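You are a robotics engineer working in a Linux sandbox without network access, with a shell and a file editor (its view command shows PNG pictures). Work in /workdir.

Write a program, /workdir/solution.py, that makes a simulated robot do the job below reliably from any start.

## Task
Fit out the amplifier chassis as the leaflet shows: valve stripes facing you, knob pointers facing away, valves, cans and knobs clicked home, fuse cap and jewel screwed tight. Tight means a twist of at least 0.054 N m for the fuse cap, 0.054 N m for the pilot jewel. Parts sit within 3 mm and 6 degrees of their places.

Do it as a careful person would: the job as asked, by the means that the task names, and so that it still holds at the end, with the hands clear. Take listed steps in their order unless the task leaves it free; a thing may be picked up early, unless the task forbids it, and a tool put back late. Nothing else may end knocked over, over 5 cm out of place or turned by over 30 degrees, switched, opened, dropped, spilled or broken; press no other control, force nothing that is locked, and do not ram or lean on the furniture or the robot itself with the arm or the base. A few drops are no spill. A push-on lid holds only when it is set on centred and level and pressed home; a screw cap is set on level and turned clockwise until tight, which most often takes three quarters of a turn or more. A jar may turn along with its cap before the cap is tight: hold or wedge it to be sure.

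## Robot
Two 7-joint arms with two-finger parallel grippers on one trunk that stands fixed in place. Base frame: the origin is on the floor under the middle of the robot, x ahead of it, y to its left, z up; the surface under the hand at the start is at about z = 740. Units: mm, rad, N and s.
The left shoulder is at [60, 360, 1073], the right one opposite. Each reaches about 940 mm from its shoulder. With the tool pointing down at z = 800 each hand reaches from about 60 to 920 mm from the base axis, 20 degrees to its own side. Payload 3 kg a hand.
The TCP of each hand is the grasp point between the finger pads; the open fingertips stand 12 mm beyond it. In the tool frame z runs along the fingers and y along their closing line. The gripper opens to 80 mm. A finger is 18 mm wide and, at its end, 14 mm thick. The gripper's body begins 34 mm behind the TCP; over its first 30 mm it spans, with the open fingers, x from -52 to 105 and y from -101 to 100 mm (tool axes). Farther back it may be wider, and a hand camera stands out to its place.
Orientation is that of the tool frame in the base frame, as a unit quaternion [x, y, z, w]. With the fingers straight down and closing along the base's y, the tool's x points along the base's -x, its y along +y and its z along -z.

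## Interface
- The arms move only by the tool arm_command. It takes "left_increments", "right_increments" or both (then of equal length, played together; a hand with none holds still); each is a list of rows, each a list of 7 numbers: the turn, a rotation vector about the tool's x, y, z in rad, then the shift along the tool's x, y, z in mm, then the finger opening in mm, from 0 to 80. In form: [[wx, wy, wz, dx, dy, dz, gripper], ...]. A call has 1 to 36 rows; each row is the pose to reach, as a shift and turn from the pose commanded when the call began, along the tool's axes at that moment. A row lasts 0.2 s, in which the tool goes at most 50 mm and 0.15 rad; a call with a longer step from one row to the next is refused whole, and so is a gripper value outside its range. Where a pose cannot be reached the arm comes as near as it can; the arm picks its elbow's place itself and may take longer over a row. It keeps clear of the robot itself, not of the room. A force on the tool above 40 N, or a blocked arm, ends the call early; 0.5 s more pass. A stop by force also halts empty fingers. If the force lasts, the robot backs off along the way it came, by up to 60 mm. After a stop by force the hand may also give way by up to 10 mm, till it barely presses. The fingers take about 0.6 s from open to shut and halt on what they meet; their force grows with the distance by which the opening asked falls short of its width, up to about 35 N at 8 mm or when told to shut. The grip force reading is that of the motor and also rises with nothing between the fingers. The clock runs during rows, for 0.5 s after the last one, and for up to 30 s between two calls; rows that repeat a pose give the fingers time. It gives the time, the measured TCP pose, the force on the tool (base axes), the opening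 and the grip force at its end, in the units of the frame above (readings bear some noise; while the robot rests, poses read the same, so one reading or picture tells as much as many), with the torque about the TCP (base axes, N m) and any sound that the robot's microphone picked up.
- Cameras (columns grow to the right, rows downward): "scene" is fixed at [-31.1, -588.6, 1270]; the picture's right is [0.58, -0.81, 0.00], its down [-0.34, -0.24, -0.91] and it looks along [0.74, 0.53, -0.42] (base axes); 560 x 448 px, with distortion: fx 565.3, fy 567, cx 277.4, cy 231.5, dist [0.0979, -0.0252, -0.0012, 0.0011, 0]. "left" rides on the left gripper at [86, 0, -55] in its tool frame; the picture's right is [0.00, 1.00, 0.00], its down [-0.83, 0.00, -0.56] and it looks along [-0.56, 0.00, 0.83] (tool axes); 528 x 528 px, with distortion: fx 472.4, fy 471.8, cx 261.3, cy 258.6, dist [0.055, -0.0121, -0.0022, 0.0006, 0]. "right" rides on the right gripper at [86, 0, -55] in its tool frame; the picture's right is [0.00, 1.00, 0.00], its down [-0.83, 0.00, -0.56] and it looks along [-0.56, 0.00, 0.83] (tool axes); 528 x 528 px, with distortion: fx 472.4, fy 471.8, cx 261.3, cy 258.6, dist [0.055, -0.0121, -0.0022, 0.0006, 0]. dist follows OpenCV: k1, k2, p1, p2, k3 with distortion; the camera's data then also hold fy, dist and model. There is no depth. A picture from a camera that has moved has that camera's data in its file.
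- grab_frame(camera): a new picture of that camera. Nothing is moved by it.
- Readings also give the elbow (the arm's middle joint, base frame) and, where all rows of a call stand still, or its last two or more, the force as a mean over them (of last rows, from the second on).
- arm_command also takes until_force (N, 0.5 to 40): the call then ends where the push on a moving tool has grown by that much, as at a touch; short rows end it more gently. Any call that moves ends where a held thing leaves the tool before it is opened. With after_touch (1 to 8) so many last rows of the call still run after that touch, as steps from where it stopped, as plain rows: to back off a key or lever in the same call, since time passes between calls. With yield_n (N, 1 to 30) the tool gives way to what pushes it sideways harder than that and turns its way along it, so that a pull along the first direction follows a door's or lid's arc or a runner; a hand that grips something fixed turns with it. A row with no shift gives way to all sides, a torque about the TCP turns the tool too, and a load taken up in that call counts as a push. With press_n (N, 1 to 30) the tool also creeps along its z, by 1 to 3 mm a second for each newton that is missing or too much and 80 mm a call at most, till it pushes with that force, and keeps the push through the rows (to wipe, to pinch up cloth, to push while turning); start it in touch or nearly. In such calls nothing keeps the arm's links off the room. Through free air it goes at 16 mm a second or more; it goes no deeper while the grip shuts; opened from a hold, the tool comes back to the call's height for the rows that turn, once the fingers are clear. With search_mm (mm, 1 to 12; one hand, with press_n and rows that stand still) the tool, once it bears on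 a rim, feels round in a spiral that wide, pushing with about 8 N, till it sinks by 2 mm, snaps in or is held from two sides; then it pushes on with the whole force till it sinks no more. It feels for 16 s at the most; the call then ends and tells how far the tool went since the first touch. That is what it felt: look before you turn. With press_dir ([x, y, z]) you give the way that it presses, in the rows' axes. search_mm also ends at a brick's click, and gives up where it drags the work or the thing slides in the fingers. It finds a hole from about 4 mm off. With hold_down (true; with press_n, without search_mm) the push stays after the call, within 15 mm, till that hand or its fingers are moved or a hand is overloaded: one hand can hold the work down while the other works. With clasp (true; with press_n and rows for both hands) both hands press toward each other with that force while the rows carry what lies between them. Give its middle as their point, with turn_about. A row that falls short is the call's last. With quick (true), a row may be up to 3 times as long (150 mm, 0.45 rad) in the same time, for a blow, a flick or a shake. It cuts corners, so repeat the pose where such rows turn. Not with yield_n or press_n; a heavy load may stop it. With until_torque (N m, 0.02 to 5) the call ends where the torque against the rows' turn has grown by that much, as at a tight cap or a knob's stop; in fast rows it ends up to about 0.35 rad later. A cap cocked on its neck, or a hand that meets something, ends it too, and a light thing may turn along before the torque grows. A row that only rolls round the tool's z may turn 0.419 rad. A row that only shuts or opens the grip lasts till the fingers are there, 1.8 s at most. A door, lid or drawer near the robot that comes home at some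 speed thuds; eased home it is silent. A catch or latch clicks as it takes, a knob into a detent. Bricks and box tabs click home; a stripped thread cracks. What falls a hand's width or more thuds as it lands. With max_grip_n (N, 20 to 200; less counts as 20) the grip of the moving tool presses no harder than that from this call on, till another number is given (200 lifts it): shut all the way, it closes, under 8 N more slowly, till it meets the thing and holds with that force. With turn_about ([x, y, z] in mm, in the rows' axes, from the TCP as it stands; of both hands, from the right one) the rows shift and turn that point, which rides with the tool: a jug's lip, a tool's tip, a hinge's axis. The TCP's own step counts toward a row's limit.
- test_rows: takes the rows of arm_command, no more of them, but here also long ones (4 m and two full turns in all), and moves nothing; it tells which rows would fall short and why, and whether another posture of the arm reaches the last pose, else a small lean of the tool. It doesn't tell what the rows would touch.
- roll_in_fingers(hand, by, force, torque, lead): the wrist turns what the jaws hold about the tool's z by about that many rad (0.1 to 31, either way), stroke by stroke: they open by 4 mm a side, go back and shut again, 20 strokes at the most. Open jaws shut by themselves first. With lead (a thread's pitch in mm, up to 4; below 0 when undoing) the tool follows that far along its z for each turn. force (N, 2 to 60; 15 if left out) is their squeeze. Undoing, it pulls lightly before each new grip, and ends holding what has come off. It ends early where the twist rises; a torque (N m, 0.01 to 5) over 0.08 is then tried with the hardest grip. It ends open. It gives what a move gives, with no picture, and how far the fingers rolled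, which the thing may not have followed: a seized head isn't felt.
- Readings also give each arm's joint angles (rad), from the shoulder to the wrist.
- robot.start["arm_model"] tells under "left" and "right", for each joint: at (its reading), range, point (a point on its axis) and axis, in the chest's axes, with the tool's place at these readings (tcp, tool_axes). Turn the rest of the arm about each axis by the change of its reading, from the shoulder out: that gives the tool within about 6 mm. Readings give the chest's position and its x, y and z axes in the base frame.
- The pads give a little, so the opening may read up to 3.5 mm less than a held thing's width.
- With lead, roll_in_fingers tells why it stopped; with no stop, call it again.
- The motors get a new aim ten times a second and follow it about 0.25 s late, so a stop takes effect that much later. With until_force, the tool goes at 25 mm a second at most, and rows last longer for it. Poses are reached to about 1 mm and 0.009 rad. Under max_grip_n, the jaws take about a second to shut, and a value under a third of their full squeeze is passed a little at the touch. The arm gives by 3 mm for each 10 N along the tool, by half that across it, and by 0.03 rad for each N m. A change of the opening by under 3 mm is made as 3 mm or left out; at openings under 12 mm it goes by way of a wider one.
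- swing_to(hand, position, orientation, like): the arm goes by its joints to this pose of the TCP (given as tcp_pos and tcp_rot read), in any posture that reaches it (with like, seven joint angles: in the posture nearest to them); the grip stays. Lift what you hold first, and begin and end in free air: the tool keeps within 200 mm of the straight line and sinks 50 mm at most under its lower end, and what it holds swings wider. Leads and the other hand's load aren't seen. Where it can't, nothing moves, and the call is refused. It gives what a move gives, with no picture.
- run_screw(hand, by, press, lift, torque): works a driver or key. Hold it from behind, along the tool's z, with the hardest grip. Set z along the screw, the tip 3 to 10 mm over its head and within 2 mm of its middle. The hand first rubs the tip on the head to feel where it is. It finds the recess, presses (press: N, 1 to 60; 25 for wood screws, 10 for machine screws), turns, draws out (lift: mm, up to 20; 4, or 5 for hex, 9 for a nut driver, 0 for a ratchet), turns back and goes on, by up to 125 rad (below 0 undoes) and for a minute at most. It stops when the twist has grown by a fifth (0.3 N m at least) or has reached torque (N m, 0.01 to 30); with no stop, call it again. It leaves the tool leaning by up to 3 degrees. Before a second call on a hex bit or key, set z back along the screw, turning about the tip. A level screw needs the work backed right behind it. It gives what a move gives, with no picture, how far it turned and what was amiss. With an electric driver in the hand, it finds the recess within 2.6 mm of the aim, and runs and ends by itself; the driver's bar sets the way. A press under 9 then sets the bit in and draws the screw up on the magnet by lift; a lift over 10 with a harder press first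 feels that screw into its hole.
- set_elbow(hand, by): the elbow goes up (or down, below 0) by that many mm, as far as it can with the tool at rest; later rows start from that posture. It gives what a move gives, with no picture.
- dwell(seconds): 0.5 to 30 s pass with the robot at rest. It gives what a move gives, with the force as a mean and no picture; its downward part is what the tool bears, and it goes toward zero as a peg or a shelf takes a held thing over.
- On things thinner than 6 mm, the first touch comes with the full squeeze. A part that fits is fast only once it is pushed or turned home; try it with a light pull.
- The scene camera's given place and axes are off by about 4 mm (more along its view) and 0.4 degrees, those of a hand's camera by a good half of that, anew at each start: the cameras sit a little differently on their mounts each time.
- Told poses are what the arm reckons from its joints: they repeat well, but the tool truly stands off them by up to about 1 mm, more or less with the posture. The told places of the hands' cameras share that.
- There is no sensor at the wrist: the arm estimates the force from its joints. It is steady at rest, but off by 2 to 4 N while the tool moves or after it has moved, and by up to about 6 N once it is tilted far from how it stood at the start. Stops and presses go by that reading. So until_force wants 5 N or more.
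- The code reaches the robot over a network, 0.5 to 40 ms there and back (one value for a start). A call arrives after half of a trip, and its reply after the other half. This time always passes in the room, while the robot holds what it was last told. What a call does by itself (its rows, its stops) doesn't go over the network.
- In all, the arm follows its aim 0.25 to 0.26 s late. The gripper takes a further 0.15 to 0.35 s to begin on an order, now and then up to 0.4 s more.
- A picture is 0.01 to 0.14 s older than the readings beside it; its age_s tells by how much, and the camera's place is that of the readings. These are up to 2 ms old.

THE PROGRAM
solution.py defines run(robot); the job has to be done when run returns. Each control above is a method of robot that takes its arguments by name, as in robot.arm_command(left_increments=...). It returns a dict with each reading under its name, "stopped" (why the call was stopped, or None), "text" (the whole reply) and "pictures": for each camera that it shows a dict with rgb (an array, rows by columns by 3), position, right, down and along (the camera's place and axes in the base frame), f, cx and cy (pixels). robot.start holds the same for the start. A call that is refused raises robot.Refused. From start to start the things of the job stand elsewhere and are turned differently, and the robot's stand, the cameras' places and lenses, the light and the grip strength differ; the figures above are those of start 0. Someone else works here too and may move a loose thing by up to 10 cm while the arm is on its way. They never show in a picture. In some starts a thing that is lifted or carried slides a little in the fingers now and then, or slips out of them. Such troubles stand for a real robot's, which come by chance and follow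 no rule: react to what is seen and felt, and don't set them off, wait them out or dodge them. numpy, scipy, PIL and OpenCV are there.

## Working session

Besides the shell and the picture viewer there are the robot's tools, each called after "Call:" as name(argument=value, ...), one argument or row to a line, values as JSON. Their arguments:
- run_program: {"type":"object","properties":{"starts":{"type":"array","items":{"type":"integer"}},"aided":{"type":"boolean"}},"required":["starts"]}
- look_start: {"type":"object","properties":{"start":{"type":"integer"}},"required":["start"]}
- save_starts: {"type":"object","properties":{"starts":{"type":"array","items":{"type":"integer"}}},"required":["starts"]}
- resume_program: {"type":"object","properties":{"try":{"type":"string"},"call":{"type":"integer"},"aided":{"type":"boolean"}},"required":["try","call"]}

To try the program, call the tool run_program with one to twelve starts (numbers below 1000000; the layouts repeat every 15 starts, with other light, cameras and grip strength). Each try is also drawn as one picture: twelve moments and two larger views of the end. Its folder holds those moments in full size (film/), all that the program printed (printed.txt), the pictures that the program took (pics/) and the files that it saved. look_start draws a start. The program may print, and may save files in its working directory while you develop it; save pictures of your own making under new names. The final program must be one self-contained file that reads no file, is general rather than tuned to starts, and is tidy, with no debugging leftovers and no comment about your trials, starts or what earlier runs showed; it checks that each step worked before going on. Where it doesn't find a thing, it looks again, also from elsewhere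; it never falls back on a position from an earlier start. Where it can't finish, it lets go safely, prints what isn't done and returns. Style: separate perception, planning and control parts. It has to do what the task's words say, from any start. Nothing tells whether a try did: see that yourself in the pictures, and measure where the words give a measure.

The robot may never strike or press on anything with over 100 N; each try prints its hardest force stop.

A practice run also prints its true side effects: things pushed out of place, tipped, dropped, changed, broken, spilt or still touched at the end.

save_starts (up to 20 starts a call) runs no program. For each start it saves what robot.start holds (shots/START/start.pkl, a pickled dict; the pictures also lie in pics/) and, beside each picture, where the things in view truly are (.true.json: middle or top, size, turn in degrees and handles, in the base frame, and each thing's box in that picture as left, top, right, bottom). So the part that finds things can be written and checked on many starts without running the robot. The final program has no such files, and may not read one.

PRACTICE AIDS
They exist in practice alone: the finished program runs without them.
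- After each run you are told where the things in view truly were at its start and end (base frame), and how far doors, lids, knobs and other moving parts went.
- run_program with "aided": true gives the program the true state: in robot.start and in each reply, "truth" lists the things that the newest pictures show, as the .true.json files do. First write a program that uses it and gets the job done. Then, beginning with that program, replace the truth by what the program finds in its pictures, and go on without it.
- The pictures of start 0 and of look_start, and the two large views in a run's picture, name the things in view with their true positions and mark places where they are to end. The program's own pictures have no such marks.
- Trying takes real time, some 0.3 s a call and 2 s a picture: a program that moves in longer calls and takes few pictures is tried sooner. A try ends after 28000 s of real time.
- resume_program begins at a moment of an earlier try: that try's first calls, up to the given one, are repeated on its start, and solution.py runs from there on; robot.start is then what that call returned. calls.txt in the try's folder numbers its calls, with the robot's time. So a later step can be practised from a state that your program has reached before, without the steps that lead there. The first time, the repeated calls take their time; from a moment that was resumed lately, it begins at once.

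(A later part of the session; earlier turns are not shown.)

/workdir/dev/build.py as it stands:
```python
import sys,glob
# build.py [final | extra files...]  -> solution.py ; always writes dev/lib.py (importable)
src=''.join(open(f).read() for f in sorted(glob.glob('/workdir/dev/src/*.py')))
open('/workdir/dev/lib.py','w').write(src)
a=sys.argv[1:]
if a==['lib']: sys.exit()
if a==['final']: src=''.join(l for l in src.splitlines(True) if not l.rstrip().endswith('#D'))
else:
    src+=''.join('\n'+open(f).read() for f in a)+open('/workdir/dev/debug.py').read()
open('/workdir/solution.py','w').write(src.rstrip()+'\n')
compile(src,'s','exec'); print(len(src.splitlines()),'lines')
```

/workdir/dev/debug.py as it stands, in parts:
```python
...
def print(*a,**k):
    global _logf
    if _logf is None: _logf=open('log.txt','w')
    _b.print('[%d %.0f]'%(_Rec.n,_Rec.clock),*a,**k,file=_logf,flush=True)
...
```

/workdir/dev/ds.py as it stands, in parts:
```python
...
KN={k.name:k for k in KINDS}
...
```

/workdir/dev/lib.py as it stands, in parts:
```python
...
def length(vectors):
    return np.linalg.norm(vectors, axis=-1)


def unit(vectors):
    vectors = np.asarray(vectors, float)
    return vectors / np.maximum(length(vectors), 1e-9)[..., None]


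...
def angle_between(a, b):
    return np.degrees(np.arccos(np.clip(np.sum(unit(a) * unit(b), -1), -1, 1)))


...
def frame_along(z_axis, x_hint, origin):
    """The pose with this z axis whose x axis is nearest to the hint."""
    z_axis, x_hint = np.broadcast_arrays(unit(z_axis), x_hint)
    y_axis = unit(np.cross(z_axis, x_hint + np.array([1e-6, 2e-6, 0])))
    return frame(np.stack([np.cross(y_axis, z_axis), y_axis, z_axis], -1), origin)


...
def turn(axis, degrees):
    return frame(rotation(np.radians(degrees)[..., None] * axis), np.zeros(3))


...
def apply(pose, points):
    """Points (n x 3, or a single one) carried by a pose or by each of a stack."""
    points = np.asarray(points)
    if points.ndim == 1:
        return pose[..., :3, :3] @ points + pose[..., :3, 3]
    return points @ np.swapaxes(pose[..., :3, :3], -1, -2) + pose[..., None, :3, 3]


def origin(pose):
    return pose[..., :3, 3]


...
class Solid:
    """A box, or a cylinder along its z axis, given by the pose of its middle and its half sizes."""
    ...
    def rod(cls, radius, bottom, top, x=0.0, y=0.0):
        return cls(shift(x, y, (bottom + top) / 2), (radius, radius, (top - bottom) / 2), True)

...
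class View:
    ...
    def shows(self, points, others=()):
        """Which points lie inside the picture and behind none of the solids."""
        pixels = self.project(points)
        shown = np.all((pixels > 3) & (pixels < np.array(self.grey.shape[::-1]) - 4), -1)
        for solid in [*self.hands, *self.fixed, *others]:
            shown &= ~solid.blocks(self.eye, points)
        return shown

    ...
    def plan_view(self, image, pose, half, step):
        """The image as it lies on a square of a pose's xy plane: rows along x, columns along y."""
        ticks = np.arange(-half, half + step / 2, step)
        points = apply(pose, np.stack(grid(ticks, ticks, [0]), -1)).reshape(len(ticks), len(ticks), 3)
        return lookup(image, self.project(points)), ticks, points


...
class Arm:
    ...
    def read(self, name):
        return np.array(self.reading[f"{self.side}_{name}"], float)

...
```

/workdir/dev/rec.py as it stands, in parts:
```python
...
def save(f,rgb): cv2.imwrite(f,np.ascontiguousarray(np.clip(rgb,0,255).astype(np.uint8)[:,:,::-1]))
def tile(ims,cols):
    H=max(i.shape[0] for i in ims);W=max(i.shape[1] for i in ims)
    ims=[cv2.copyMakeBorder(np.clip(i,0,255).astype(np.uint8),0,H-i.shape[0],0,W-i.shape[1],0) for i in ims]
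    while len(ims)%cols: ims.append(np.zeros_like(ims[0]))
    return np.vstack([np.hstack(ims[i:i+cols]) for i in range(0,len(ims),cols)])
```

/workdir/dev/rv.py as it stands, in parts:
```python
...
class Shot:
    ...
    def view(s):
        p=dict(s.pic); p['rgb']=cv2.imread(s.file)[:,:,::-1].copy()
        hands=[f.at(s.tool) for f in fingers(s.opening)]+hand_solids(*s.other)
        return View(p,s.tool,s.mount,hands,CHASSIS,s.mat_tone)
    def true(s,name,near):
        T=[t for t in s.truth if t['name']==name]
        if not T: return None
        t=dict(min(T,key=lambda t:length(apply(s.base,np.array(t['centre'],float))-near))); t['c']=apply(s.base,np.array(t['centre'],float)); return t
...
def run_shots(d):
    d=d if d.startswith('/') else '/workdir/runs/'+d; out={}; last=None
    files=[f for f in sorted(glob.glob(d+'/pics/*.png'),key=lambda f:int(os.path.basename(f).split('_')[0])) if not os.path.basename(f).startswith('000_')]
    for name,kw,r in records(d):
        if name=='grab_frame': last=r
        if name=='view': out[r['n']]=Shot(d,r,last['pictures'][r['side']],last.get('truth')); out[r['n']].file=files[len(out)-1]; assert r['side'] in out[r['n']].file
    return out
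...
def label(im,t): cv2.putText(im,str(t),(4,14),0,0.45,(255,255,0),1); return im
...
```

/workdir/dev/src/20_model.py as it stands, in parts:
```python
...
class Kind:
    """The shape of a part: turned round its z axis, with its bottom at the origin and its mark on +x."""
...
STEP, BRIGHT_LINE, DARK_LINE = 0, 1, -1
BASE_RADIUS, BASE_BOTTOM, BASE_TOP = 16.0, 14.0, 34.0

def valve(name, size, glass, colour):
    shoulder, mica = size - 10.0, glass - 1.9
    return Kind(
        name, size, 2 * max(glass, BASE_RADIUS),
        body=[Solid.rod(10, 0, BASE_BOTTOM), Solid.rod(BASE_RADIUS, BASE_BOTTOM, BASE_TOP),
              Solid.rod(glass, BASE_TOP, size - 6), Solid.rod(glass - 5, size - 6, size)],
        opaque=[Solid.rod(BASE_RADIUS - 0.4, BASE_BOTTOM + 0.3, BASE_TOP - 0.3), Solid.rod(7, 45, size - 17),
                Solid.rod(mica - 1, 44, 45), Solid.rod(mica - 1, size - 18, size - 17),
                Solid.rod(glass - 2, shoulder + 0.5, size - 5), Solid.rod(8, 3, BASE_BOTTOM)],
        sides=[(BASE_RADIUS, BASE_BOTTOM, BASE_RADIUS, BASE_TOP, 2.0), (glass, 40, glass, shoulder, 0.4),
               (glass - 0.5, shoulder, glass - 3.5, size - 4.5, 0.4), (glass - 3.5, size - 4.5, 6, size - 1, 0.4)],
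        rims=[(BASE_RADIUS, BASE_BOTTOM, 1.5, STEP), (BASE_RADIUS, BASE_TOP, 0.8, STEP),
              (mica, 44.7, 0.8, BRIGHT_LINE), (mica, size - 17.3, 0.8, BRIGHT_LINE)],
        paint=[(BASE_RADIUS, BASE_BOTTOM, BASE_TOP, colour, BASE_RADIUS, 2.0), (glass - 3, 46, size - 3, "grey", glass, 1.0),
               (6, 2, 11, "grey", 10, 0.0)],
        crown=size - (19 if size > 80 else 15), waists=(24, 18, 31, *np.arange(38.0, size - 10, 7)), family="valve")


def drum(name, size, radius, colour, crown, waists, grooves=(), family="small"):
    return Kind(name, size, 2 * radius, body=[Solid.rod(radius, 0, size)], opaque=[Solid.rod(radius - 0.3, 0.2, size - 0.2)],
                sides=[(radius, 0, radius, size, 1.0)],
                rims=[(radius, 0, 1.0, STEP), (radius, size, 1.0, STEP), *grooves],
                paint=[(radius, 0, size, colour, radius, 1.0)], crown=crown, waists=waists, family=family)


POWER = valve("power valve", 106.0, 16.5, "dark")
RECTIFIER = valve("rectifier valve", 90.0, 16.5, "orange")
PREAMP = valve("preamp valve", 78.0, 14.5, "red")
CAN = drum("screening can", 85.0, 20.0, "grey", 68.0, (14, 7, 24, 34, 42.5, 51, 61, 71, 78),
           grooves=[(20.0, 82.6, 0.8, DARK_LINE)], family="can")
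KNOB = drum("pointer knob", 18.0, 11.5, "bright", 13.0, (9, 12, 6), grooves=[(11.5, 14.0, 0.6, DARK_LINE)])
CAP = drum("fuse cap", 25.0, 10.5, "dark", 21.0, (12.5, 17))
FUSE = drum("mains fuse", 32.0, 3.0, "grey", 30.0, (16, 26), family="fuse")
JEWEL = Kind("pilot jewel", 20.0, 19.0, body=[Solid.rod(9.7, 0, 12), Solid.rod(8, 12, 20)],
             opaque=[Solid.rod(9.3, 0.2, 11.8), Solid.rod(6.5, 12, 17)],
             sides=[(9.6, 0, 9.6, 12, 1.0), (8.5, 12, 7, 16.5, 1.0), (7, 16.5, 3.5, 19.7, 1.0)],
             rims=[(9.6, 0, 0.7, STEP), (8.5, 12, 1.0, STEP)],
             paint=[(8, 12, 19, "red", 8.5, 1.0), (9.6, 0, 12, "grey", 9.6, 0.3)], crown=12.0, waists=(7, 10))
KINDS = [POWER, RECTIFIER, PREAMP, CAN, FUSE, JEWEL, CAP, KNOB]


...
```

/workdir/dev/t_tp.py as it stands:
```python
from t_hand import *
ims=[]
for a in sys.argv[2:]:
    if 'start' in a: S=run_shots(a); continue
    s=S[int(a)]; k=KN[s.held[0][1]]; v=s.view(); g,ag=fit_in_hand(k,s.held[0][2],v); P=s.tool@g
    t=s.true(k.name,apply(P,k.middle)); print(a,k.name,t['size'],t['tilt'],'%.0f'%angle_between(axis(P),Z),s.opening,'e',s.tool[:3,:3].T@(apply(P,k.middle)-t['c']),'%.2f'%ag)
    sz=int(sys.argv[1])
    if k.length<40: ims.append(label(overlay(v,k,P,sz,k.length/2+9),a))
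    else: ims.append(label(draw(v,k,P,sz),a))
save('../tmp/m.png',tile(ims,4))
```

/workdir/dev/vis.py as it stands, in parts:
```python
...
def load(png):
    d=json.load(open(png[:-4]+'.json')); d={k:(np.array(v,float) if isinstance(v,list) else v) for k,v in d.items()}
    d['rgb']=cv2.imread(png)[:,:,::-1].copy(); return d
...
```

View /workdir/tmp/m.png

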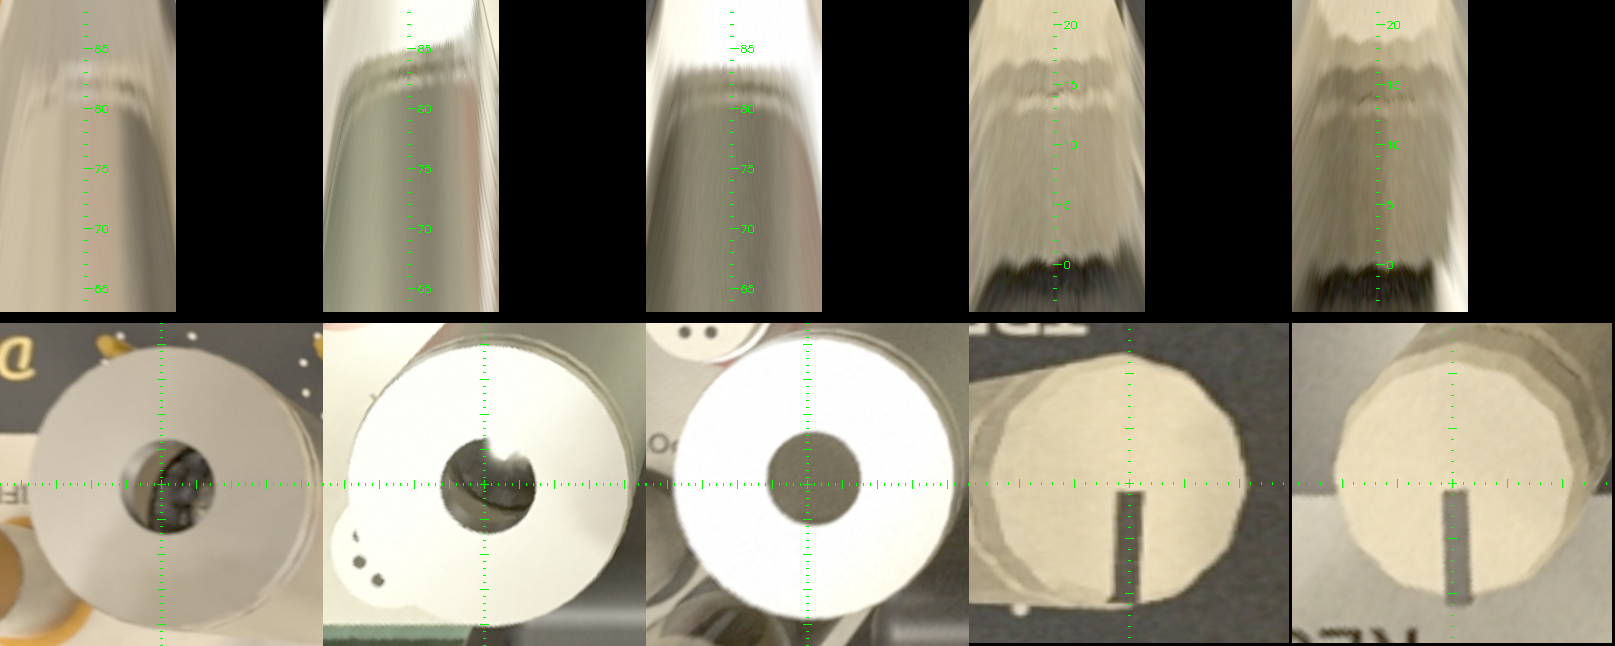

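```bash
cd /workdir/dev && cat > t_jw.py <<'E'
from rv import *
ims=[]
for name in ('pilot jewel','fuse cap'):
  L=[]
  for run in ('011_start0','011_start5','011_start9'):
    for n,s in run_shots(run).items():
        for t in s.truth:
            if t['name']==name and not (s.held and s.held[0][1]==name):
                c=apply(s.base,np.array(t['centre'],float)); eye=origin(s.tool@s.mount); d=length(c-eye)
                if d<200: L.append((d,run,n,c,t))
  L.sort(key=lambda x:x[0]); k=KN[name]
  for d,run,n,c,t in L[:60:10]:
    v=run_shots(run)[n].view(); ax=Z if t['tilt']<10 else None
    if not v.shows(c[None])[0]: continue
    pl=frame_along(v.eye-c,Z if abs(unit(v.eye-c)[2])<.99 else X,c)@turn(Z,180)
    im,_,_=v.plan_view(v.rgb,pl,16,1/8); im=np.ascontiguousarray((255*(im/255)**.6).astype(np.uint8)); cc=im.shape[0]//2
    for q in range(-15,16): cv2.line(im,(cc+q*8,cc-(4 if q%5==0 else 1)),(cc+q*8,cc+(4 if q%5==0 else 1)),(0,255,0)); cv2.line(im,(cc-(4 if q%5==0 else 1),cc+q*8),(cc+(4 if q%5==0 else 1),cc+q*8),(0,255,0))
    ims.append(label(im,'%s %d t%d el%.0f'%(run[-1],n,t['tilt'],angle_between(v.eye-c,Z))))
save('../tmp/m.png',tile(ims,6))
E
rm -f ../tmp/m.png; OMP_NUM_THREADS=1 python3 t_jw.py; sed -n 1502,1610p ../runs/011_start9/log.txt | sed -e 's/  */ /g' | cut -c1-125 | awk '{k=$0; sub(/^\[[0-9 ]*\] /,"",k); if(k!=p) print; p=k}' | head -70
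```

```text
[1024 1999] ===== pilot jewel at (-72, -150)
[1029 2015] mine pilot [ -53.5 -316.8 -43. ] ax [-0.0, 0.0, 1.0] mk ?-0
[1029 2015] PICK ('left', 's12 p0 r30', np.float64(33.0), 'cost 1.4 effort 0.0')
[1032 2023] track agree 0.48 colour 0.57 moved [ 0.6 0.1 -0.4]
[1036 2028] descent short 0.5
[1037 2029] take left pilot jewel opening 20.0
[1039 2030] grip left agree 0.60 moved [ 2.8 -0. -2.8] 1.7 deg s9 p-2 r30
[1039 2030] mine pilot [ -50.8 -314.8 29.7] ax [0.03, 0.01, 1.0] mk ?0
[1039 2030] pilot jewel at (-72, -150): the left hand has no room to screw the pilot jewel at (-72, -150)
[1039 2030] GAVE UP pilot jewel at (-72, -150)
[1041 2034] grip left agree 0.55 moved [-0.9 -0. 0.6] 0.4 deg s9 p-2 r30
[1041 2034] mine pilot [-100.6 -280.2 -8.4] ax [0.01, -0.0, 1.0] mk ?0
[1049 2047] ===== fuse cap at (-10, -150)
[1053 2058] mine fuse [ -4.7 -275.9 -40.5] ax [0.0, -0.0, 1.0] mk ?0 | err [ 1.1 -0.9 0.6] true yaw 21.0 tilt 0 my tilt 0
[1053 2058] PICK ('left', 's21 p0 r90', np.float64(35.0), 'cost 1.2 effort 0.0')
[1056 2065] track agree 0.52 colour 0.45 moved [-0.8 0.3 -0.9]
[1060 2070] descent short 1.1
[1061 2071] take left fuse cap opening 20.2
[1063 2072] grip left agree 0.67 moved [-3. 0. 0.9] 2.4 deg s23 p-2 r90
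[1063 2072] mine fuse [ -6.9 -278.7 27.2] ax [-0.0, 0.04, 1.0] mk ?-0 | err [-0.8 -3. -3.2] true yaw 20.0 tilt 0 my tilt 2
[1063 2072] fuse cap at (-10, -150): the left hand has no room to screw the fuse cap at (-10, -150)
[1063 2072] GAVE UP fuse cap at (-10, -150)
[1065 2076] grip left agree 0.65 moved [ 0.1 0.1 -0.1] 0.3 deg s23 p-3 r90
[1065 2076] mine fuse [ 40.3 -319.4 -5. ] ax [-0.01, 0.0, 1.0] mk ?-0 | err [ 0.4 -2.8 -2.5] true yaw 20.0 tilt 2 my tilt 0
[1073 2091] ===== pointer knob at (-72, 155)
[1077 2105] mine pointer [-185.7 -100.7 -56. ] ax [0.0, 0.0, 1.0] mk 160 | err [ 0.9 -0.8 0.1] true yaw 68.0 tilt 0 my tilt 0
[1077 2105] PICK ('left', 's18 p-20 r30', np.float64(37.0), 'cost 4.5 effort 1.5')
[1081 2119] track agree 0.50 colour 0.01 moved [-0.9 -0.3 -0.3]
[1085 2123] descent short 1.0
[1086 2124] take left pointer knob opening 22.0
[1088 2126] grip left agree 0.50 moved [-2.6 0. 1.5] 4.5 deg s21 p-16 r30
[1088 2126] mine pointer [-185.2 -99.8 11.5] ax [0.07, 0.0, 1.0] mk 160 | err [ 0.8 0.7 -3. ] true yaw 68.0 tilt 0 my tilt 4
[1090 2131] grip left agree 0.49 moved [-0.1 -0. 0.3] 0.5 deg s21 p-15 r30
[1090 2131] mine pointer [-119.6 -340.4 -8.5] ax [0.01, 0.01, 1.0] mk 149 | err [ 1.6 0.1 -3. ] true yaw 58.0 tilt 4 my tilt 
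[1100 2149] mine pointer [-120.4 -340.7 -44. ] ax [0.0, 0.0, 1.0] mk 151 | err [ 0.4 -0.7 0.1] true yaw 58.0 tilt 0 my tilt 0
[1100 2149] PICK ('left', 's13 p0 r-150', np.float64(37.0), 'cost 1.6 effort 0.0')
[1103 2155] track agree 0.51 colour 0.46 moved [-0. -0.4 0. ]
[1107 2159] descent short 0.3
[1108 2160] take left pointer knob opening 22.0
[1110 2162] grip left agree 0.51 moved [-1.9 0. 0.5] 2.4 deg s14 p2 r-150
[1110 2162] mine pointer [-122.3 -339.8 25.1] ax [-0.04, -0.01, 1.0] mk 150 | err [-1.1 -0.2 -1.4] true yaw 58.0 tilt 0 my ti
[1110 2162] pointer knob at (-72, 155): the left arm has no way to go
[1110 2162] GAVE UP pointer knob at (-72, 155)
[1112 2175] grip left agree 0.43 moved [ 0.3 -0. -0.3] 0.3 deg s13 p3 r-149
[1112 2175] mine pointer [ -39.8 -299.9 -8.8] ax [-0.0, 0.0, 1.0] mk -154 | err [-0.6 -1.3 -1.2] true yaw 118.0 tilt 2 my til
```

View /workdir/tmp/m.png

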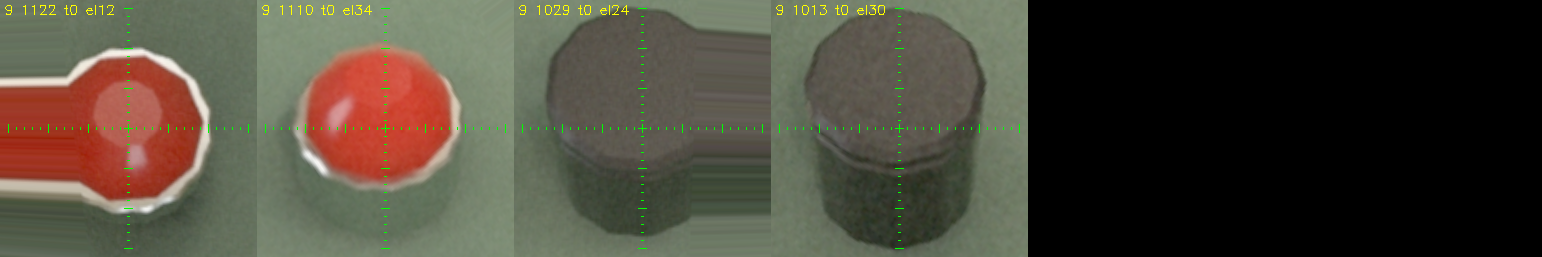

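```bash
cd /workdir/runs && cat 011_start*/log.txt | grep ">>" | sed -e 's/^\[[0-9 ]*\] *>> *//' -e 's/[-0-9.]\+/N/g' | cut -c1-230 | sort | uniq -c | sort -rn | head -24; grep -h "travel short" 011_start*/log.txt | head; cat 011_start*/log.txt | grep -v ">>" | grep "): \|meet:" | sed -e 's/^\[[0-9 ]*\] *//' -e 's/^[a-z ]* at ([-0-9, ]*): //' | sort | uniq -c | sort -rn | head -30
```

```text
     19 arm_command ['heard: snap']
      4 arm_command ['heard: thud']
      3 arm_command ['right hand out of reach, approached as far as the arm can: row N (row N: the arm would meet the other arm; short by N mm and N rad)']
      1 arm_command ['the right tool went since the first touch: [N, N, N]', 'stopped in row N (right hand): it sank and bears again, or is held from two sides; the commanded pose is now the measured one']
      1 arm_command ['stopped in row N (left hand): the held thing left the tool; the commanded pose is now the measured one']
      1 arm_command ['right hand out of reach, approached as far as the arm can: row N (row N: the arm is stretched; short by N mm and N rad)']
[840 1277] travel short right [181.  44.] [0.76, 0.56, 0.53, 1.9, -1.1, 1.2, -1.38]
[841 1278] travel short right [181.  44.] [0.76, 0.56, 0.53, 1.9, -1.1, 1.2, -1.38]
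[842 1279] travel short right [181.  44.] [0.76, 0.56, 0.53, 1.9, -1.1, 1.2, -1.38]
    690 meet: the right arm has no way to go
    135 meet: the left arm has no way to go
     44 the hands cannot meet at the preamp valve
     32 the left arm has no way to go
     23 there is no room to set the mains fuse down
     23 the left hand has no room to screw the pilot jewel at (-72, -150)
     23 the left hand has no room to screw the fuse cap at (-10, -150)
     23 the hands cannot meet at the screening can
     14 the power valve has slid in the fingers
     13 the fingers met something on their way to the preamp valve
     10 the power valve at (62, -84) did not click
      9 the preamp valve at (-10, 140) does not go in
      7 the power valve at (62, 28) does not go in
      4 the screening can has been moved
      4 the power valve at (62, 28) did not click
      3 the power valve at (62, -28) did not click
      1 the rectifier valve at (-10, -56) did not click
      1 the preamp valve left the left hand
      1 the preamp valve has slid in the fingers
      1 the preamp valve has been moved
      1 the power valve has been moved
      1 the power valve at (62, -84) does not go in
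      1 the power valve at (62, -28) does not go in
```

```bash
cd /workdir/dev && python3 - <<'E'
from rv import *
import types
for st in range(15):
    s=pickle.load(open(f'/workdir/shots/{st}/start.pkl','rb')); T=json.load(open(glob.glob(f'/workdir/shots/{st}/**/*scene*.true.json',recursive=True)[0]))
    T=T if isinstance(T,list) else T.get('things') or T.get('truth')
    c=[t for t in T if t['name']=='amplifier chassis'][0]
    print(st,c['centre'],c['yaw'],s['chest position'],end=' | ')
m=s['arm_model']['right']; print(); print(np.round(m['range'],2).tolist()); print(np.array(m['point']))
E
```

```text
0 [648.0, 25.0, 811.0] -90.0 [0.0, -0.1, 1073.0] | 1 [502.0, -21.0, 811.0] -91.0 [-0.0, -0.0, 1073.0] | 2 [598.0, 75.0, 811.0] -90.0 [0.2, 0.0, 1073.0] | 3 [548.0, 125.0, 811.0] -90.0 [-0.1, -0.1, 1073.0] | 4 [610.0, 36.0, 811.0] -92.0 [0.0, -0.2, 1072.9] | 5 [548.0, 125.0, 811.0] -90.0 [0.0, 0.1, 1072.8] | 6 [548.0, 25.0, 811.0] -90.0 [-0.1, 0.0, 1073.0] | 7 [598.0, 75.0, 811.0] -90.0 [0.0, 0.1, 1073.1] | 8 [648.0, 75.0, 811.0] -90.0 [-0.2, -0.1, 1073.1] | 9 [548.0, 175.0, 811.0] -90.0 [-0.0, -0.2, 1072.8] | 10 [549.0, 138.0, 811.0] -91.0 [0.0, 0.0, 1073.0] | 11 [648.0, 75.0, 811.0] -90.0 [0.1, 0.1, 1073.1] | 12 [698.0, -25.0, 811.0] -90.0 [0.0, 0.1, 1073.2] | 13 [498.0, -25.0, 811.0] -90.0 [0.0, 0.1, 1073.0] | 14 [498.0, -25.0, 811.0] -90.0 [-0.1, 0.2, 1073.1] | 
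[[-2.86, 2.86], [-1.73, 1.73], [-2.86, 2.86], [0.1, 3.04], [-2.86, 2.86], [-0.58, 3.12], [-3.65, 2.08]]
[[  60.  -360.     0. ]
 [  60.  -360.     0. ]
 [  55.2 -360.1  316. ]
 [ 137.6 -357.2  317.2]
 [ 505.6 -344.3  180.5]
 [ 505.6 -344.3  180.5]
 [ 593.5 -341.2   73.4]]
```

```bash
cd /workdir/dev && cat t_why.py; cd ../runs; for s in 0 5 9; do echo == $s; grep -v ">>" 011_start$s/log.txt | grep "no way\|cannot meet\|met some\|been moved\|left the\|no room" | sed -e 's/ at ([-0-9, ]*)//g' | awk '{n=$1; k=$0; sub(/^\[[0-9 ]*\] /,"",k); if(n!=p) print; p=n}' | cut -c1-100 | head -24; done
```

```text
from t_plan import *
cases=[(0,187,249),(1,222,320),(2,106,216),(3,100,399),(4,-178,212),(6,-16,213),(6,92,-423),(7,77,225),(7,132,-391),(9,-35,289),(9,82,239),(9,-187,-317),(10,-34,218),(10,-62,300),(11,-129,167),(11,45,288),(11,108,-239)]
def name(s):
    if isinstance(s,Footprint): return 'clut%d'%(s.top-TABLE_LEVEL)
    for n,l in (('table',[TABLE]),('mat',[MAT]),('leaf',[LEAFLET]),('chas',CHASSIS),('ring',STANDS),('fit',FITTINGS),('beyond',Scene.BEYOND)):
        if any(s is x for x in l): return n
    return 'part'
for st,x,y in cases:
    arms,sc=world(st); p=min(sc.loose,key=lambda p:length(p.middle[:2]-[x,y])); k=p.kind
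    ob=[s for s in sc.obstacles(p) if s.distance(p.middle[None])[0]<330]
    up=inverse(p.pose)[:3,:3]@Z; fu=np.degrees(np.arctan2(up[1],up[0]))
    S=np.arange(16,k.length-6,4) if k.family=='valve' else np.arange(4,k.length-3,3 if k.length<40 else 6)
    s,pi,r,b,m=grid(S,(30,45,60,75,90,105,120,135,150) if k.length>40 else np.arange(0,181,15),fu+np.arange(-30,31,10),(0,3,6),(0,1))
    G=grasp_poses(s,pi*(1-2*m),r+180*m)@shift(z=-b); T=p.pose@G; keep=angle_between(axis(T),-Z)<62
    idx=np.flatnonzero(keep); T=T[keep]; op=k.width+4
    rf=clearance(T,finger_points(round(op)),ob,5); o=np.argsort(-rf)[:400]; rb=clearance(T[o],HAND_POINTS,ob,6)-1; tot=np.minimum(rf[o],rb); j=o[tot.argmax()]; i=idx[j]
    lim=min(ob,key=lambda s:s.distance(apply(T[j],hand_points(op))).min())
    print(st,k.name,p.middle.round(),'axis',axis(p.pose).round(2),'best fingers %.1f both %.1f'%(rf.max(),tot.max()),'s%d p%d r%d b%d m%d'%(s[i],pi[i],r[i]-fu,b[i],m[i]),name(lim),'n>0.5:',(tot>0.5).sum(),'now',len(clear_grasps(p,sc.obstacles(p))[0]),flush=True)
== 0
[1551 2187] screening can: the screening can has been moved
[1559 2213] screening can: the screening can has been moved
== 5
[599 876] there is no room to set the power valve down
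[745 1143] meet: the left arm has no way to go
[761 1164] power valve: the left arm has no way to go
[838 1253] power valve: the left arm has no way to go
[887 1369] preamp valve: the preamp valve has been moved
[900 1411] preamp valve: the fingers met something on their way to the preamp valve
[913 1448] preamp valve: the fingers met something on their way to the preamp valve
[926 1484] preamp valve: the fingers met something on their way to the preamp valve
[937 1518] preamp valve: the fingers met something on their way to the preamp valve
[950 1555] preamp valve: the fingers met something on their way to the preamp valve
[963 1595] preamp valve: the fingers met something on their way to the preamp valve
[1044 1737] preamp valve: the fingers met something on their way to the preamp valve
[1055 1770] preamp valve: the fingers met something on their way to the preamp valve
[1070 1806] preamp valve: the fingers met something on their way to the preamp valve
[1083 1840] preamp valve: the fingers met something on their way to the preamp valve
[1096 1878] preamp valve: the fingers met something on their way to the preamp valve
[1109 1912] preamp valve: the fingers met something on their way to the preamp valve
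[1120 1948] preamp valve: the fingers met something on their way to the preamp valve
[1171 2052] screening can: the screening can has been moved
[1175 2067] screening can: the screening can has been moved
[1284 2280] mains fuse: there is no room to set the mains fuse down
== 9
[416 662] there is no room to set the power valve down
[423 707] power valve: the power valve has been moved
[606 1035] meet: the left arm has no way to go
[747 1250] there is no room to set the power valve down
[811 1379] preamp valve: the hands cannot meet at the preamp valve
[812 1379] preamp valve: the hands cannot meet at the preamp valve
[813 1380] preamp valve: the hands cannot meet at the preamp valve
[814 1381] preamp valve: the hands cannot meet at the preamp valve
[815 1382] preamp valve: the hands cannot meet at the preamp valve
[816 1382] preamp valve: the hands cannot meet at the preamp valve
[817 1383] preamp valve: the hands cannot meet at the preamp valve
[818 1384] preamp valve: the hands cannot meet at the preamp valve
[819 1384] preamp valve: the hands cannot meet at the preamp valve
[820 1385] preamp valve: the hands cannot meet at the preamp valve
[821 1386] preamp valve: the hands cannot meet at the preamp valve
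[822 1387] preamp valve: the hands cannot meet at the preamp valve
[823 1387] preamp valve: the hands cannot meet at the preamp valve
[824 1388] preamp valve: the hands cannot meet at the preamp valve
[825 1389] preamp valve: the hands cannot meet at the preamp valve
[826 1390] preamp valve: the hands cannot meet at the preamp valve
[827 1390] preamp valve: the hands cannot meet at the preamp valve
[828 1391] preamp valve: the hands cannot meet at the preamp valve
[829 1392] preamp valve: the hands cannot meet at the preamp valve
[830 1392] preamp valve: the hands cannot meet at the preamp valve
```

```bash
cd /workdir/dev && cat exp2.py | tail -45; ls ../runs/007_start0; tail -42 ../runs/007_start0/log.txt | cut -c1-170
```

```text
        g=other[h]
        for k,((hp,hq),(gp,gq)) in enumerate(plan_meetings(h,g,visit,standoff,opening,W)):
            if k>5: break
            if go(h,hp,hq) and go(g,gp,gq): return True
        print('NO MEETING'); return False
    def hand_over(h,s,b,r):
        g=other[h]; G=grasp_poses(s,b,r); part=h.part
        print('HANDOVER',s,b,r,'clear',clearance(G[None],hand_points(45),hand_solids(inverse(part.grip),33)))
        g.set_jaws(45)
        if not meet(h,G,55,45): return False
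        g.picture(); h.picture()
        ok=g.move(h.aim@part.grip@G,speed=10,until_force=10); rep(g,'approach %s'%ok)
        g.picture()
        if not ok: 
            g.move(g.aim@shift(z=-60)); return False
        g.set_jaws(0); rep(g,'shut'); rep(h,'other') 
        h.set_jaws(45); rep(h,'open'); 
        h.part=None; g.part=part; part.grip=inverse(G)
        h.move(h.aim@shift(z=-70)); rep(h,'back'); g.picture(); truth(name)
        h.move(shift(0,120 if h is L else -120,30)@h.aim)
        return True
    def look(h,s,az,d=170,el=0):
        g=other[h]; cam=shift(z=s)@turn(Z,az)@turn(Y,-el)@shift(x=d)@frame_along(-X,Y,np.zeros(3)); visit=cam@inverse(CAMERA)
        if meet(h,visit,0,80): g.picture(); truth(name); g.move(shift(0,100 if g is L else -100,30)@g.aim)
    park={'left':shift(380,560,1050)@turn(Y,180),'right':shift(380,-480,1050)@turn(Y,180)}
    go(R,inverse(C)@park['right'])
    st=[t for t in robot.start['truth'] if 'valve' in t['name'] and t['tilt']==0]
    V=int(robot.start['pictures']['scene']['rgb'].astype(int).sum())%2
    t=st[V%len(st)]; name=t['name']; n=t['size'][2]; print(t)
    part=P(K(n,33)); pose=inverse(C)@shift(*t['centre'])@shift(z=-n/2)@turn(Z,t['yaw']+270)
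    G=grasp_poses(n-24,0,0 if n>100 else 25)
    L.set_jaws(50); go(L,pose@G@shift(z=-70)); L.picture(); L.move(pose@G,speed=15); L.set_jaws(0); rep(L,'shut'); L.part=part; part.grip=inverse(G)
    L.move(shift(z=90)@L.aim); L.picture()
    look(L,n/2,90); look(L,n/2,20)
    if hand_over(L,24,90,100):
        look(R,n/2,-60)
        if hand_over(R,n-24,0,0):
            if hand_over(L,24,180,90):
                hand_over(R,n-24,0,0)
    h=L if L.part else R
    if h is L: go(R,inverse(C)@park['right'])
    else: go(L,inverse(C)@park['left'])
    if h is L and go(L,shift(62,84,40)@turn(Z,180)@inverse(part.grip)):
        L.picture(); truth(name)
        L.move(shift(z=-40)@L.aim,speed=5,until_force=8); rep(L,'touch'); L.set_jaws(45); L.move(shift(z=60)@L.aim)
calls.txt
film
film.png
log.txt
pics
pics.pkl
printed.txt
solution.py
   TRUTH mains fuse ([640.0, -125.0, 820.0], -131.0, 0)
PICK fuse cap
move right real 1.5 sim 1.6 pos [ 645.9 -196.2  879.6] err [-0.1 -0.2 -0.4] [ 0.16 -0.    0.4 ] F [-0.4, -0.8, -1.8] T [0.27, -0.11, -0.01] op 40.3 0.1 []
   TRUTH fuse cap ([646.0, -196.0, 764.0], 97.0, 0)
move right real 1.2 sim 1.0 pos [ 646.1 -196.4  803.5] err [ 0.1 -0.4 -0.5] [0.08 0.24 0.08] F [-0.2, 0.0, -0.6] T [0.03, -0.03, -0.03] op 40.3 0.0 []
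move right real 1.0 sim 1.1 pos [ 645.8 -196.   778.1] err [-0.2  0.  -0.9] [0.08 0.24 0.16] F [0.6, -0.2, 0.5] T [0.19, 0.19, 0.07] op 40.3 0.0 []
move right real 1.9 sim 1.1 pos [ 645.8 -196.2  778.6] err [-0.2 -0.2 -0.4] [0.08 0.24 0.16] F [-0.2, -0.6, 0.4] T [0.24, 0.07, 0.12] op 19.8 35.0 []
move right real 1.8 sim 1.1 pos [ 646.3 -196.7  899.2] err [ 0.3 -0.7 -0.8] [0.08 0.24 0.16] F [0.8, -0.4, -1.6] T [0.16, 0.22, -0.08] op 19.8 34.6 []
   TRUTH fuse cap ([646.0, -196.0, 885.0], 98.0, 1)
move right real 1.5 sim 0.9 pos [ 640.4 -125.4  899.8] err [ 0.4 -0.4 -0.2] [-0.15  0.18  0.1 ] F [-0.7, 0.2, -0.1] T [0.12, 0.07, 0.02] op 19.8 35.2 []
move right real 1.3 sim 0.9 pos [ 640.  -125.2  859.8] err [ 0.  -0.2 -0.2] [-0.24  0.1   0.18] F [0.0, -0.4, -1.3] T [0.12, 0.12, 0.03] op 19.8 34.8 []
   TRUTH fuse cap ([640.0, -125.0, 846.0], 88.0, 0)
move right real 3.2 sim 2.4 pos [ 639.9 -125.5  844.9] err [-0.1 -0.5 29.9] [-0.15  0.18  0.1 ] F [-0.5, 0.1, 0.4] T [0.01, -0.05, 0.07] op 19.8 34.9 ['stopped in row 9 (
   TRUTH fuse cap ([640.0, -125.0, 831.0], 87.0, 0)
fast hand yaw -19.3 z 844.3 Tz 0.09 F [-1.2, 3.2, -0.8] (830.0, -12.0) []
fast hand yaw -119.6 z 844.0 Tz -0.05 F [0.9, 3.2, -2.9] (830.0, -113.0) []
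regrip hand yaw 79.4 z 844.5 Tz -0.15 F [1.1, 0.3, -1.2] (830.0, -113.0) []
fast hand yaw -20.5 z 844.0 Tz -0.01 F [0.7, 4.6, 0.4] (829.0, 147.0) []
fast hand yaw -120.5 z 843.5 Tz 0.1 F [0.6, 2.0, -1.4] (829.0, 48.0) []
regrip hand yaw 80.1 z 844.0 Tz -0.04 F [-0.4, -0.3, -0.3] (829.0, 47.0) []
fast hand yaw -19.8 z 843.7 Tz -0.05 F [1.2, -0.5, 0.0] (829.0, -53.0) []
fast hand yaw -119.8 z 843.3 Tz 0.01 F [2.3, 0.4, -1.4] (828.0, -153.0) []
regrip hand yaw 80.0 z 842.5 Tz -0.16 F [1.9, -0.9, -0.5] (828.0, -153.0) []
stroke hand yaw 75.6 z 842.5 Tz 0.01 F [-0.5, -0.3, 0.7] (828.0, -157.0) ['stopped in row 3 (right hand): the torque grew by the amount asked; the commanded pose is ']
stroke hand yaw 36.4 z 842.1 Tz 0.05 F [-1.3, -0.5, -0.9] (828.0, 163.0) ['stopped in row 8 (right hand): the torque grew by the amount asked; the commanded pose is ']
stroke hand yaw -28.6 z 841.9 Tz 0.12 F [1.9, 3.5, -0.7] (828.0, 99.0) []
regrip hand yaw 80.1 z 842.9 Tz -0.14 F [-0.7, 1.8, 1.5] (828.0, 99.0) []
stroke hand yaw 78.3 z 842.9 Tz -0.03 F [0.5, -0.3, -1.0] (828.0, 97.0) ['stopped in row 2 (right hand): the torque grew by the amount asked; the commanded pose is ']
stroke hand yaw 76.5 z 842.9 Tz 0.13 F [-0.3, 1.1, -1.0] (828.0, 95.0) ['stopped in row 2 (right hand): the torque grew by the amount asked; the commanded pose is ']
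stroke hand yaw 67.2 z 843.0 Tz 0.01 F [-0.2, 0.7, -1.0] (828.0, 91.0) ['stopped in row 3 (right hand): the torque grew by the amount asked; the commanded pose is ']
regrip hand yaw 80.3 z 844.0 Tz 0.01 F [-0.5, -0.7, 0.5] (828.0, 91.0) []
stroke hand yaw 77.8 z 843.9 Tz 0.01 F [0.7, 0.1, -0.3] (828.0, 93.0) ['stopped in row 2 (right hand): the torque grew by the amount asked; the commanded pose is ']
stroke hand yaw 77.3 z 843.9 Tz 0.07 F [0.6, -0.9, -1.0] (828.0, 93.0) ['stopped in row 2 (right hand): the torque grew by the amount asked; the commanded pose is ']
stroke hand yaw 70.8 z 843.6 Tz -0.06 F [0.7, 0.2, -0.9] (828.0, 90.0) ['stopped in row 2 (right hand): the torque grew by the amount asked; the commanded pose is ']
regrip hand yaw 80.4 z 844.4 Tz 0.16 F [-2.0, -1.6, -0.4] (828.0, 89.0) []
stroke hand yaw 76.6 z 844.4 Tz 0.05 F [0.8, -1.1, -0.3] (828.0, 94.0) ['stopped in row 2 (right hand): the torque grew by the amount asked; the commanded pose is ']
stroke hand yaw 75.6 z 844.4 Tz -0.07 F [-0.2, 0.1, 1.6] (828.0, 93.0) ['stopped in row 2 (right hand): the torque grew by the amount asked; the commanded pose is ']
stroke hand yaw 71.6 z 844.4 Tz 0.12 F [0.6, -1.5, -2.1] (828.0, 94.0) ['stopped in row 2 (right hand): the torque grew by the amount asked; the commanded pose is ']
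regrip hand yaw 79.9 z 845.2 Tz 0.03 F [-1.2, -0.4, -0.6] (828.0, 94.0) []
move right real 1.9 sim 1.1 pos [ 638.5 -124.   844.5] err [-1.5  1.   0.1] [-0.04 -0.48  0.02] F [-6.1, -0.1, 2.1] T [0.03, -0.21, -0.01] op 33.8 0.1 []
move right real 1.7 sim 0.9 pos [ 640.  -124.5  899.2] err [ 0.   0.5 -0.8] [-0.18 -0.15  0.02] F [-0.4, 0.2, -2.4] T [0.12, 0.06, -0.05] op 35.0 0.1 []
   TRUTH fuse cap ([640.0, -125.0, 828.0], 94.0, 0)
```

```bash
cd /workdir/dev && python3 - <<'E'
import re
p='src/20_model.py'; s=open(p).read()
old=s[s.index("def valve(name"):s.index("KINDS = [")]
new='''def valve(name, size, glass, colour):
    shoulder, mica = size - 10.0, glass - 1.9
    return Kind(
        name, size, 2 * max(glass, BASE_RADIUS),
        body=[Solid.rod(10, 0, BASE_BOTTOM), Solid.rod(BASE_RADIUS, BASE_BOTTOM, BASE_TOP),
              Solid.rod(glass, BASE_TOP, size - 6), Solid.rod(glass - 5, size - 6, size)],
        opaque=[Solid.rod(BASE_RADIUS - 0.4, BASE_BOTTOM + 0.3, BASE_TOP - 0.3), Solid.rod(7, 45, size - 17),
                Solid.rod(mica - 1, 44, 45), Solid.rod(mica - 1, size - 18, size - 17), Solid.rod(8, 3, BASE_BOTTOM),
                Solid.rod(glass - 2, shoulder + 0.5, size - 5), Solid.rod(glass - 0.4, shoulder + 0.2, shoulder + 1)],
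        sides=[(BASE_RADIUS, BASE_BOTTOM, BASE_RADIUS, BASE_TOP, 2.0), (glass, 40, glass, shoulder, 0.4),
               (glass - 0.5, shoulder, glass - 3.5, size - 4.5, 0.4), (glass - 3.5, size - 4.5, 6, size - 1, 0.4)],
        rims=[(BASE_RADIUS, BASE_BOTTOM, 1.5, STEP), (BASE_RADIUS, BASE_TOP, 0.8, STEP), (glass, shoulder, 0.8, STEP),
              (mica, 44.7, 0.8, BRIGHT_LINE), (mica, size - 17.3, 0.8, BRIGHT_LINE)],
        paint=[(BASE_RADIUS, BASE_BOTTOM, BASE_TOP, colour, BASE_RADIUS, 2.0), (glass - 3, 46, size - 3, "grey", glass, 1.0),
               (6, 2, 11, "grey", 10, 0.0)],
        crown=size - (19 if size > 80 else 15), waists=(24, 18, 31, *np.arange(38.0, size - 10, 7)), family="valve")


def drum(name, size, radius, colour, crown, waists, chamfer=0.0, rims=(), family="small"):
    top = size - chamfer
    return Kind(name, size, 2 * radius, body=[Solid.rod(radius, 0, size)],
                opaque=[Solid.rod(radius - 0.3, 0.2, top - 0.2), Solid.rod(radius - chamfer - 0.3, 0.2, size - 0.2)],
                sides=[(radius, 0, radius, top, 1.0)],
                rims=[(radius, 0, 1.0, STEP), (radius - 0.7 * chamfer, size, 1.0, STEP), *rims],
                paint=[(radius, 0, size, colour, radius, 1.0)], crown=crown, waists=waists, family=family)


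POWER = valve("power valve", 106.0, 16.5, "dark")
RECTIFIER = valve("rectifier valve", 90.0, 16.5, "orange")
PREAMP = valve("preamp valve", 78.0, 14.5, "red")
CAN = drum("screening can", 84.6, 20.2, "grey", 68.0, (14, 7, 24, 34, 42.5, 51, 61, 71, 78), 0.3,
           [(20.2, 82.3, 0.8, DARK_LINE), (18.4, 0, 1.0, STEP), (6.7, 84.6, 1.5, STEP)], family="can")
KNOB = drum("pointer knob", 18.0, 11.15, "bright", 13.0, (9, 12, 6), 1.0, [(11.15, 14.0, 0.6, DARK_LINE)])
CAP = drum("fuse cap", 25.0, 10.15, "dark", 21.0, (12.5, 17), 0.8, [(10.15, 21.0, 0.6, DARK_LINE)])
FUSE = drum("mains fuse", 32.0, 3.0, "grey", 30.0, (16, 26), family="fuse")
JEWEL = Kind("pilot jewel", 20.0, 19.7, body=[Solid.rod(9.9, 0, 12), Solid.rod(8, 12, 20)],
             opaque=[Solid.rod(9.5, 0.2, 11.6), Solid.rod(7, 11, 16), Solid.rod(3.6, 16, 19.8)],
             sides=[(9.85, 0, 9.85, 12, 1.0), (8.9, 12, 7.5, 16.3, 1.0), (7.5, 16.3, 3.8, 20, 1.0)],
             rims=[(9.85, 0, 0.7, STEP), (8.9, 12, 1.0, STEP), (3.8, 20, 0.5, STEP)],
             paint=[(8, 12, 19, "red", 8.5, 1.0), (9.8, 0, 12, "grey", 9.8, 0.3)], crown=12.0, waists=(7, 10))
'''
s=s.replace(old,new); open(p,'w').write(s)
E
python3 build.py lib; time OMP_NUM_THREADS=1 python3 t_hand.py 011 | sed 's/np.float64//g'
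```

```text
fusec crown   n  2 mean [ 0.1 -0.2  0.1  0.9] sd [0.34 0.59 0.31 0.27] agree 0.58 worst [(9, 1063, (0.9)), (9, 1065, (0.6))]
mainsf crown  n  5 mean [ 0.2 -0.   0.   0.3] sd [0.54 0.3  0.89 2.41] agree 0.53 worst [(9, 1015, (1.6)), (5, 1284, (1.2)), (0, 1615, (0.8)), (9, 1013, (1.0))]
pilotj crown  n  2 mean [ 0.3 -0.2 -0.3  1.2] sd [0.12 0.36 0.44 0.12] agree 0.66 worst [(0, 1641, (0.4)), (0, 1643, (1.0))]
pointk crown  n 10 mean [0.4 0.1 0.1 0.3] sd [0.71 0.3  0.45 0.42] agree 0.57 worst [(9, 1088, (2.1)), (9, 1189, (0.6)), (9, 1136, (1.2)), (9, 1112, (0.7))]
powerv crown  n217 mean [-1.   0.  -0.3 -0.3] sd [1.38 0.56 2.15 1.74] agree 0.50 worst [(9, 568, (10.1)), (0, 155, (9.2)), (9, 572, (8.9)), (9, 473, (8.7))]
powerv side+  n 78 mean [-0.5 -0.1 -0.2 -0.8] sd [2.42 0.5  1.95 2.72] agree 0.57 worst [(9, 555, (12.0)), (9, 558, (10.0)), (0, 113, (10.5)), (0, 117, (8.7))]
powerv side-  n 15 mean [-0.7 -0.1  1.8 -1.1] sd [0.85 0.46 1.27 2.11] agree 0.47 worst [(5, 614, (5.0)), (5, 618, (3.5)), (5, 622, (3.1)), (9, 63, (0.8))]
preamv crown  n 92 mean [ 0.2  0.1 -1.3 -1.1] sd [0.59 0.33 0.82 1.53] agree 0.54 worst [(5, 1015, (1.6)), (0, 1328, (3.8)), (0, 1446, (1.5)), (5, 1022, (1.1))]
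preamv foot   n  6 mean [-2.1  0.2  0.4 -0.6] sd [0.64 0.38 1.25 2.67] agree 0.64 worst [(0, 1406, (2.6)), (5, 1133, (2.9)), (0, 1403, (2.8)), (5, 1137, (2.3))]
preamv side+  n  7 mean [-1.9  0.4 -0.4 -2.7] sd [0.61 0.31 0.82 1.88] agree 0.63 worst [(0, 817, (3.1)), (5, 992, (2.7)), (0, 825, (2.2)), (0, 1368, (2.2))]
preamv side-  n  5 mean [ 4.4  0.5 -0.3 -6. ] sd [3.58 0.66 1.65 3.29] agree 0.45 worst [(9, 867, (1.6)), (9, 835, (9.6)), (9, 891, (2.3)), (9, 809, (7.1))]
rectiv crown  n 14 mean [-0.5 -0.3 -0.4 -0.2] sd [0.73 0.36 1.16 1.51] agree 0.51 worst [(9, 773, (4.6)), (5, 872, (1.1)), (5, 870, (0.7)), (0, 731, (0.8))]
rectiv foot   n  2 mean [-1.2 -0.8  2.   1. ] sd [0.31 0.22 0.51 0.15] agree 0.55 worst [(5, 859, (3.0)), (5, 854, (2.0))]
rectiv side+  n  2 mean [-1.8 -0.6  1.  -0.9] sd [0.13 0.03 0.4  0.18] agree 0.62 worst [(9, 764, (2.1)), (9, 760, (2.2))]
rectiv side-  n  2 mean [ 0.4 -0.4  0.8 -1.9] sd [0.76 0.21 0.24 0.04] agree 0.48 worst [(0, 715, (1.2)), (0, 719, (1.3))]
screec crown  n 14 mean [ 2.1 -0.1 -1.1 -0.6] sd [1.13 0.33 1.35 1.89] agree 0.52 worst [(5, 1203, (1.8)), (0, 1532, (3.8)), (0, 1530, (6.0)), (9, 941, (1.2))]
screec side+  n 16 mean [ 0.7 -0.1 -2.  -0.9] sd [0.73 0.57 0.9  1.26] agree 0.58 worst [(0, 1519, (4.7)), (5, 1243, (1.3)), (0, 1573, (2.0)), (5, 1247, (2.9))]
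real	0m29.695s
user	0m29.114s
sys	0m0.356s
```

```bash
cd /workdir/dev && rm -f ../tmp/m.png; OMP_NUM_THREADS=1 python3 t_tp.py 400 011_start9 568 473 773 555 011_start0 155 1530 1446 113
```

```text
568 power valve [33.0, 33.0, 106.0] 44 47 31.9 e [-4.46  0.86  9.02] 0.38
473 power valve [33.0, 33.0, 106.0] 0 3 31.9 e [-5.77 -0.99  6.43] 0.53
773 rectifier valve [33.0, 33.0, 90.0] 70 66 31.7 e [ 1.03  0.24 -4.44] 0.49
555 power valve [33.0, 33.0, 106.0] 43 44 30.6 e [11.87  0.46 -1.43] 0.46
155 power valve [33.0, 33.0, 106.0] 68 70 30.4 e [-6.04 -0.24  6.91] 0.45
1530 screening can [40.0, 40.0, 85.0] 69 66 40.3 e [ 4.93  0.25 -3.34] 0.46
1446 preamp valve [32.0, 32.0, 78.0] 1 1 28.5 e [-1.5  -0.32  0.13] 0.48
113 power valve [33.0, 33.0, 106.0] 46 49 30.8 e [-7.15  0.47  7.68] 0.38
```

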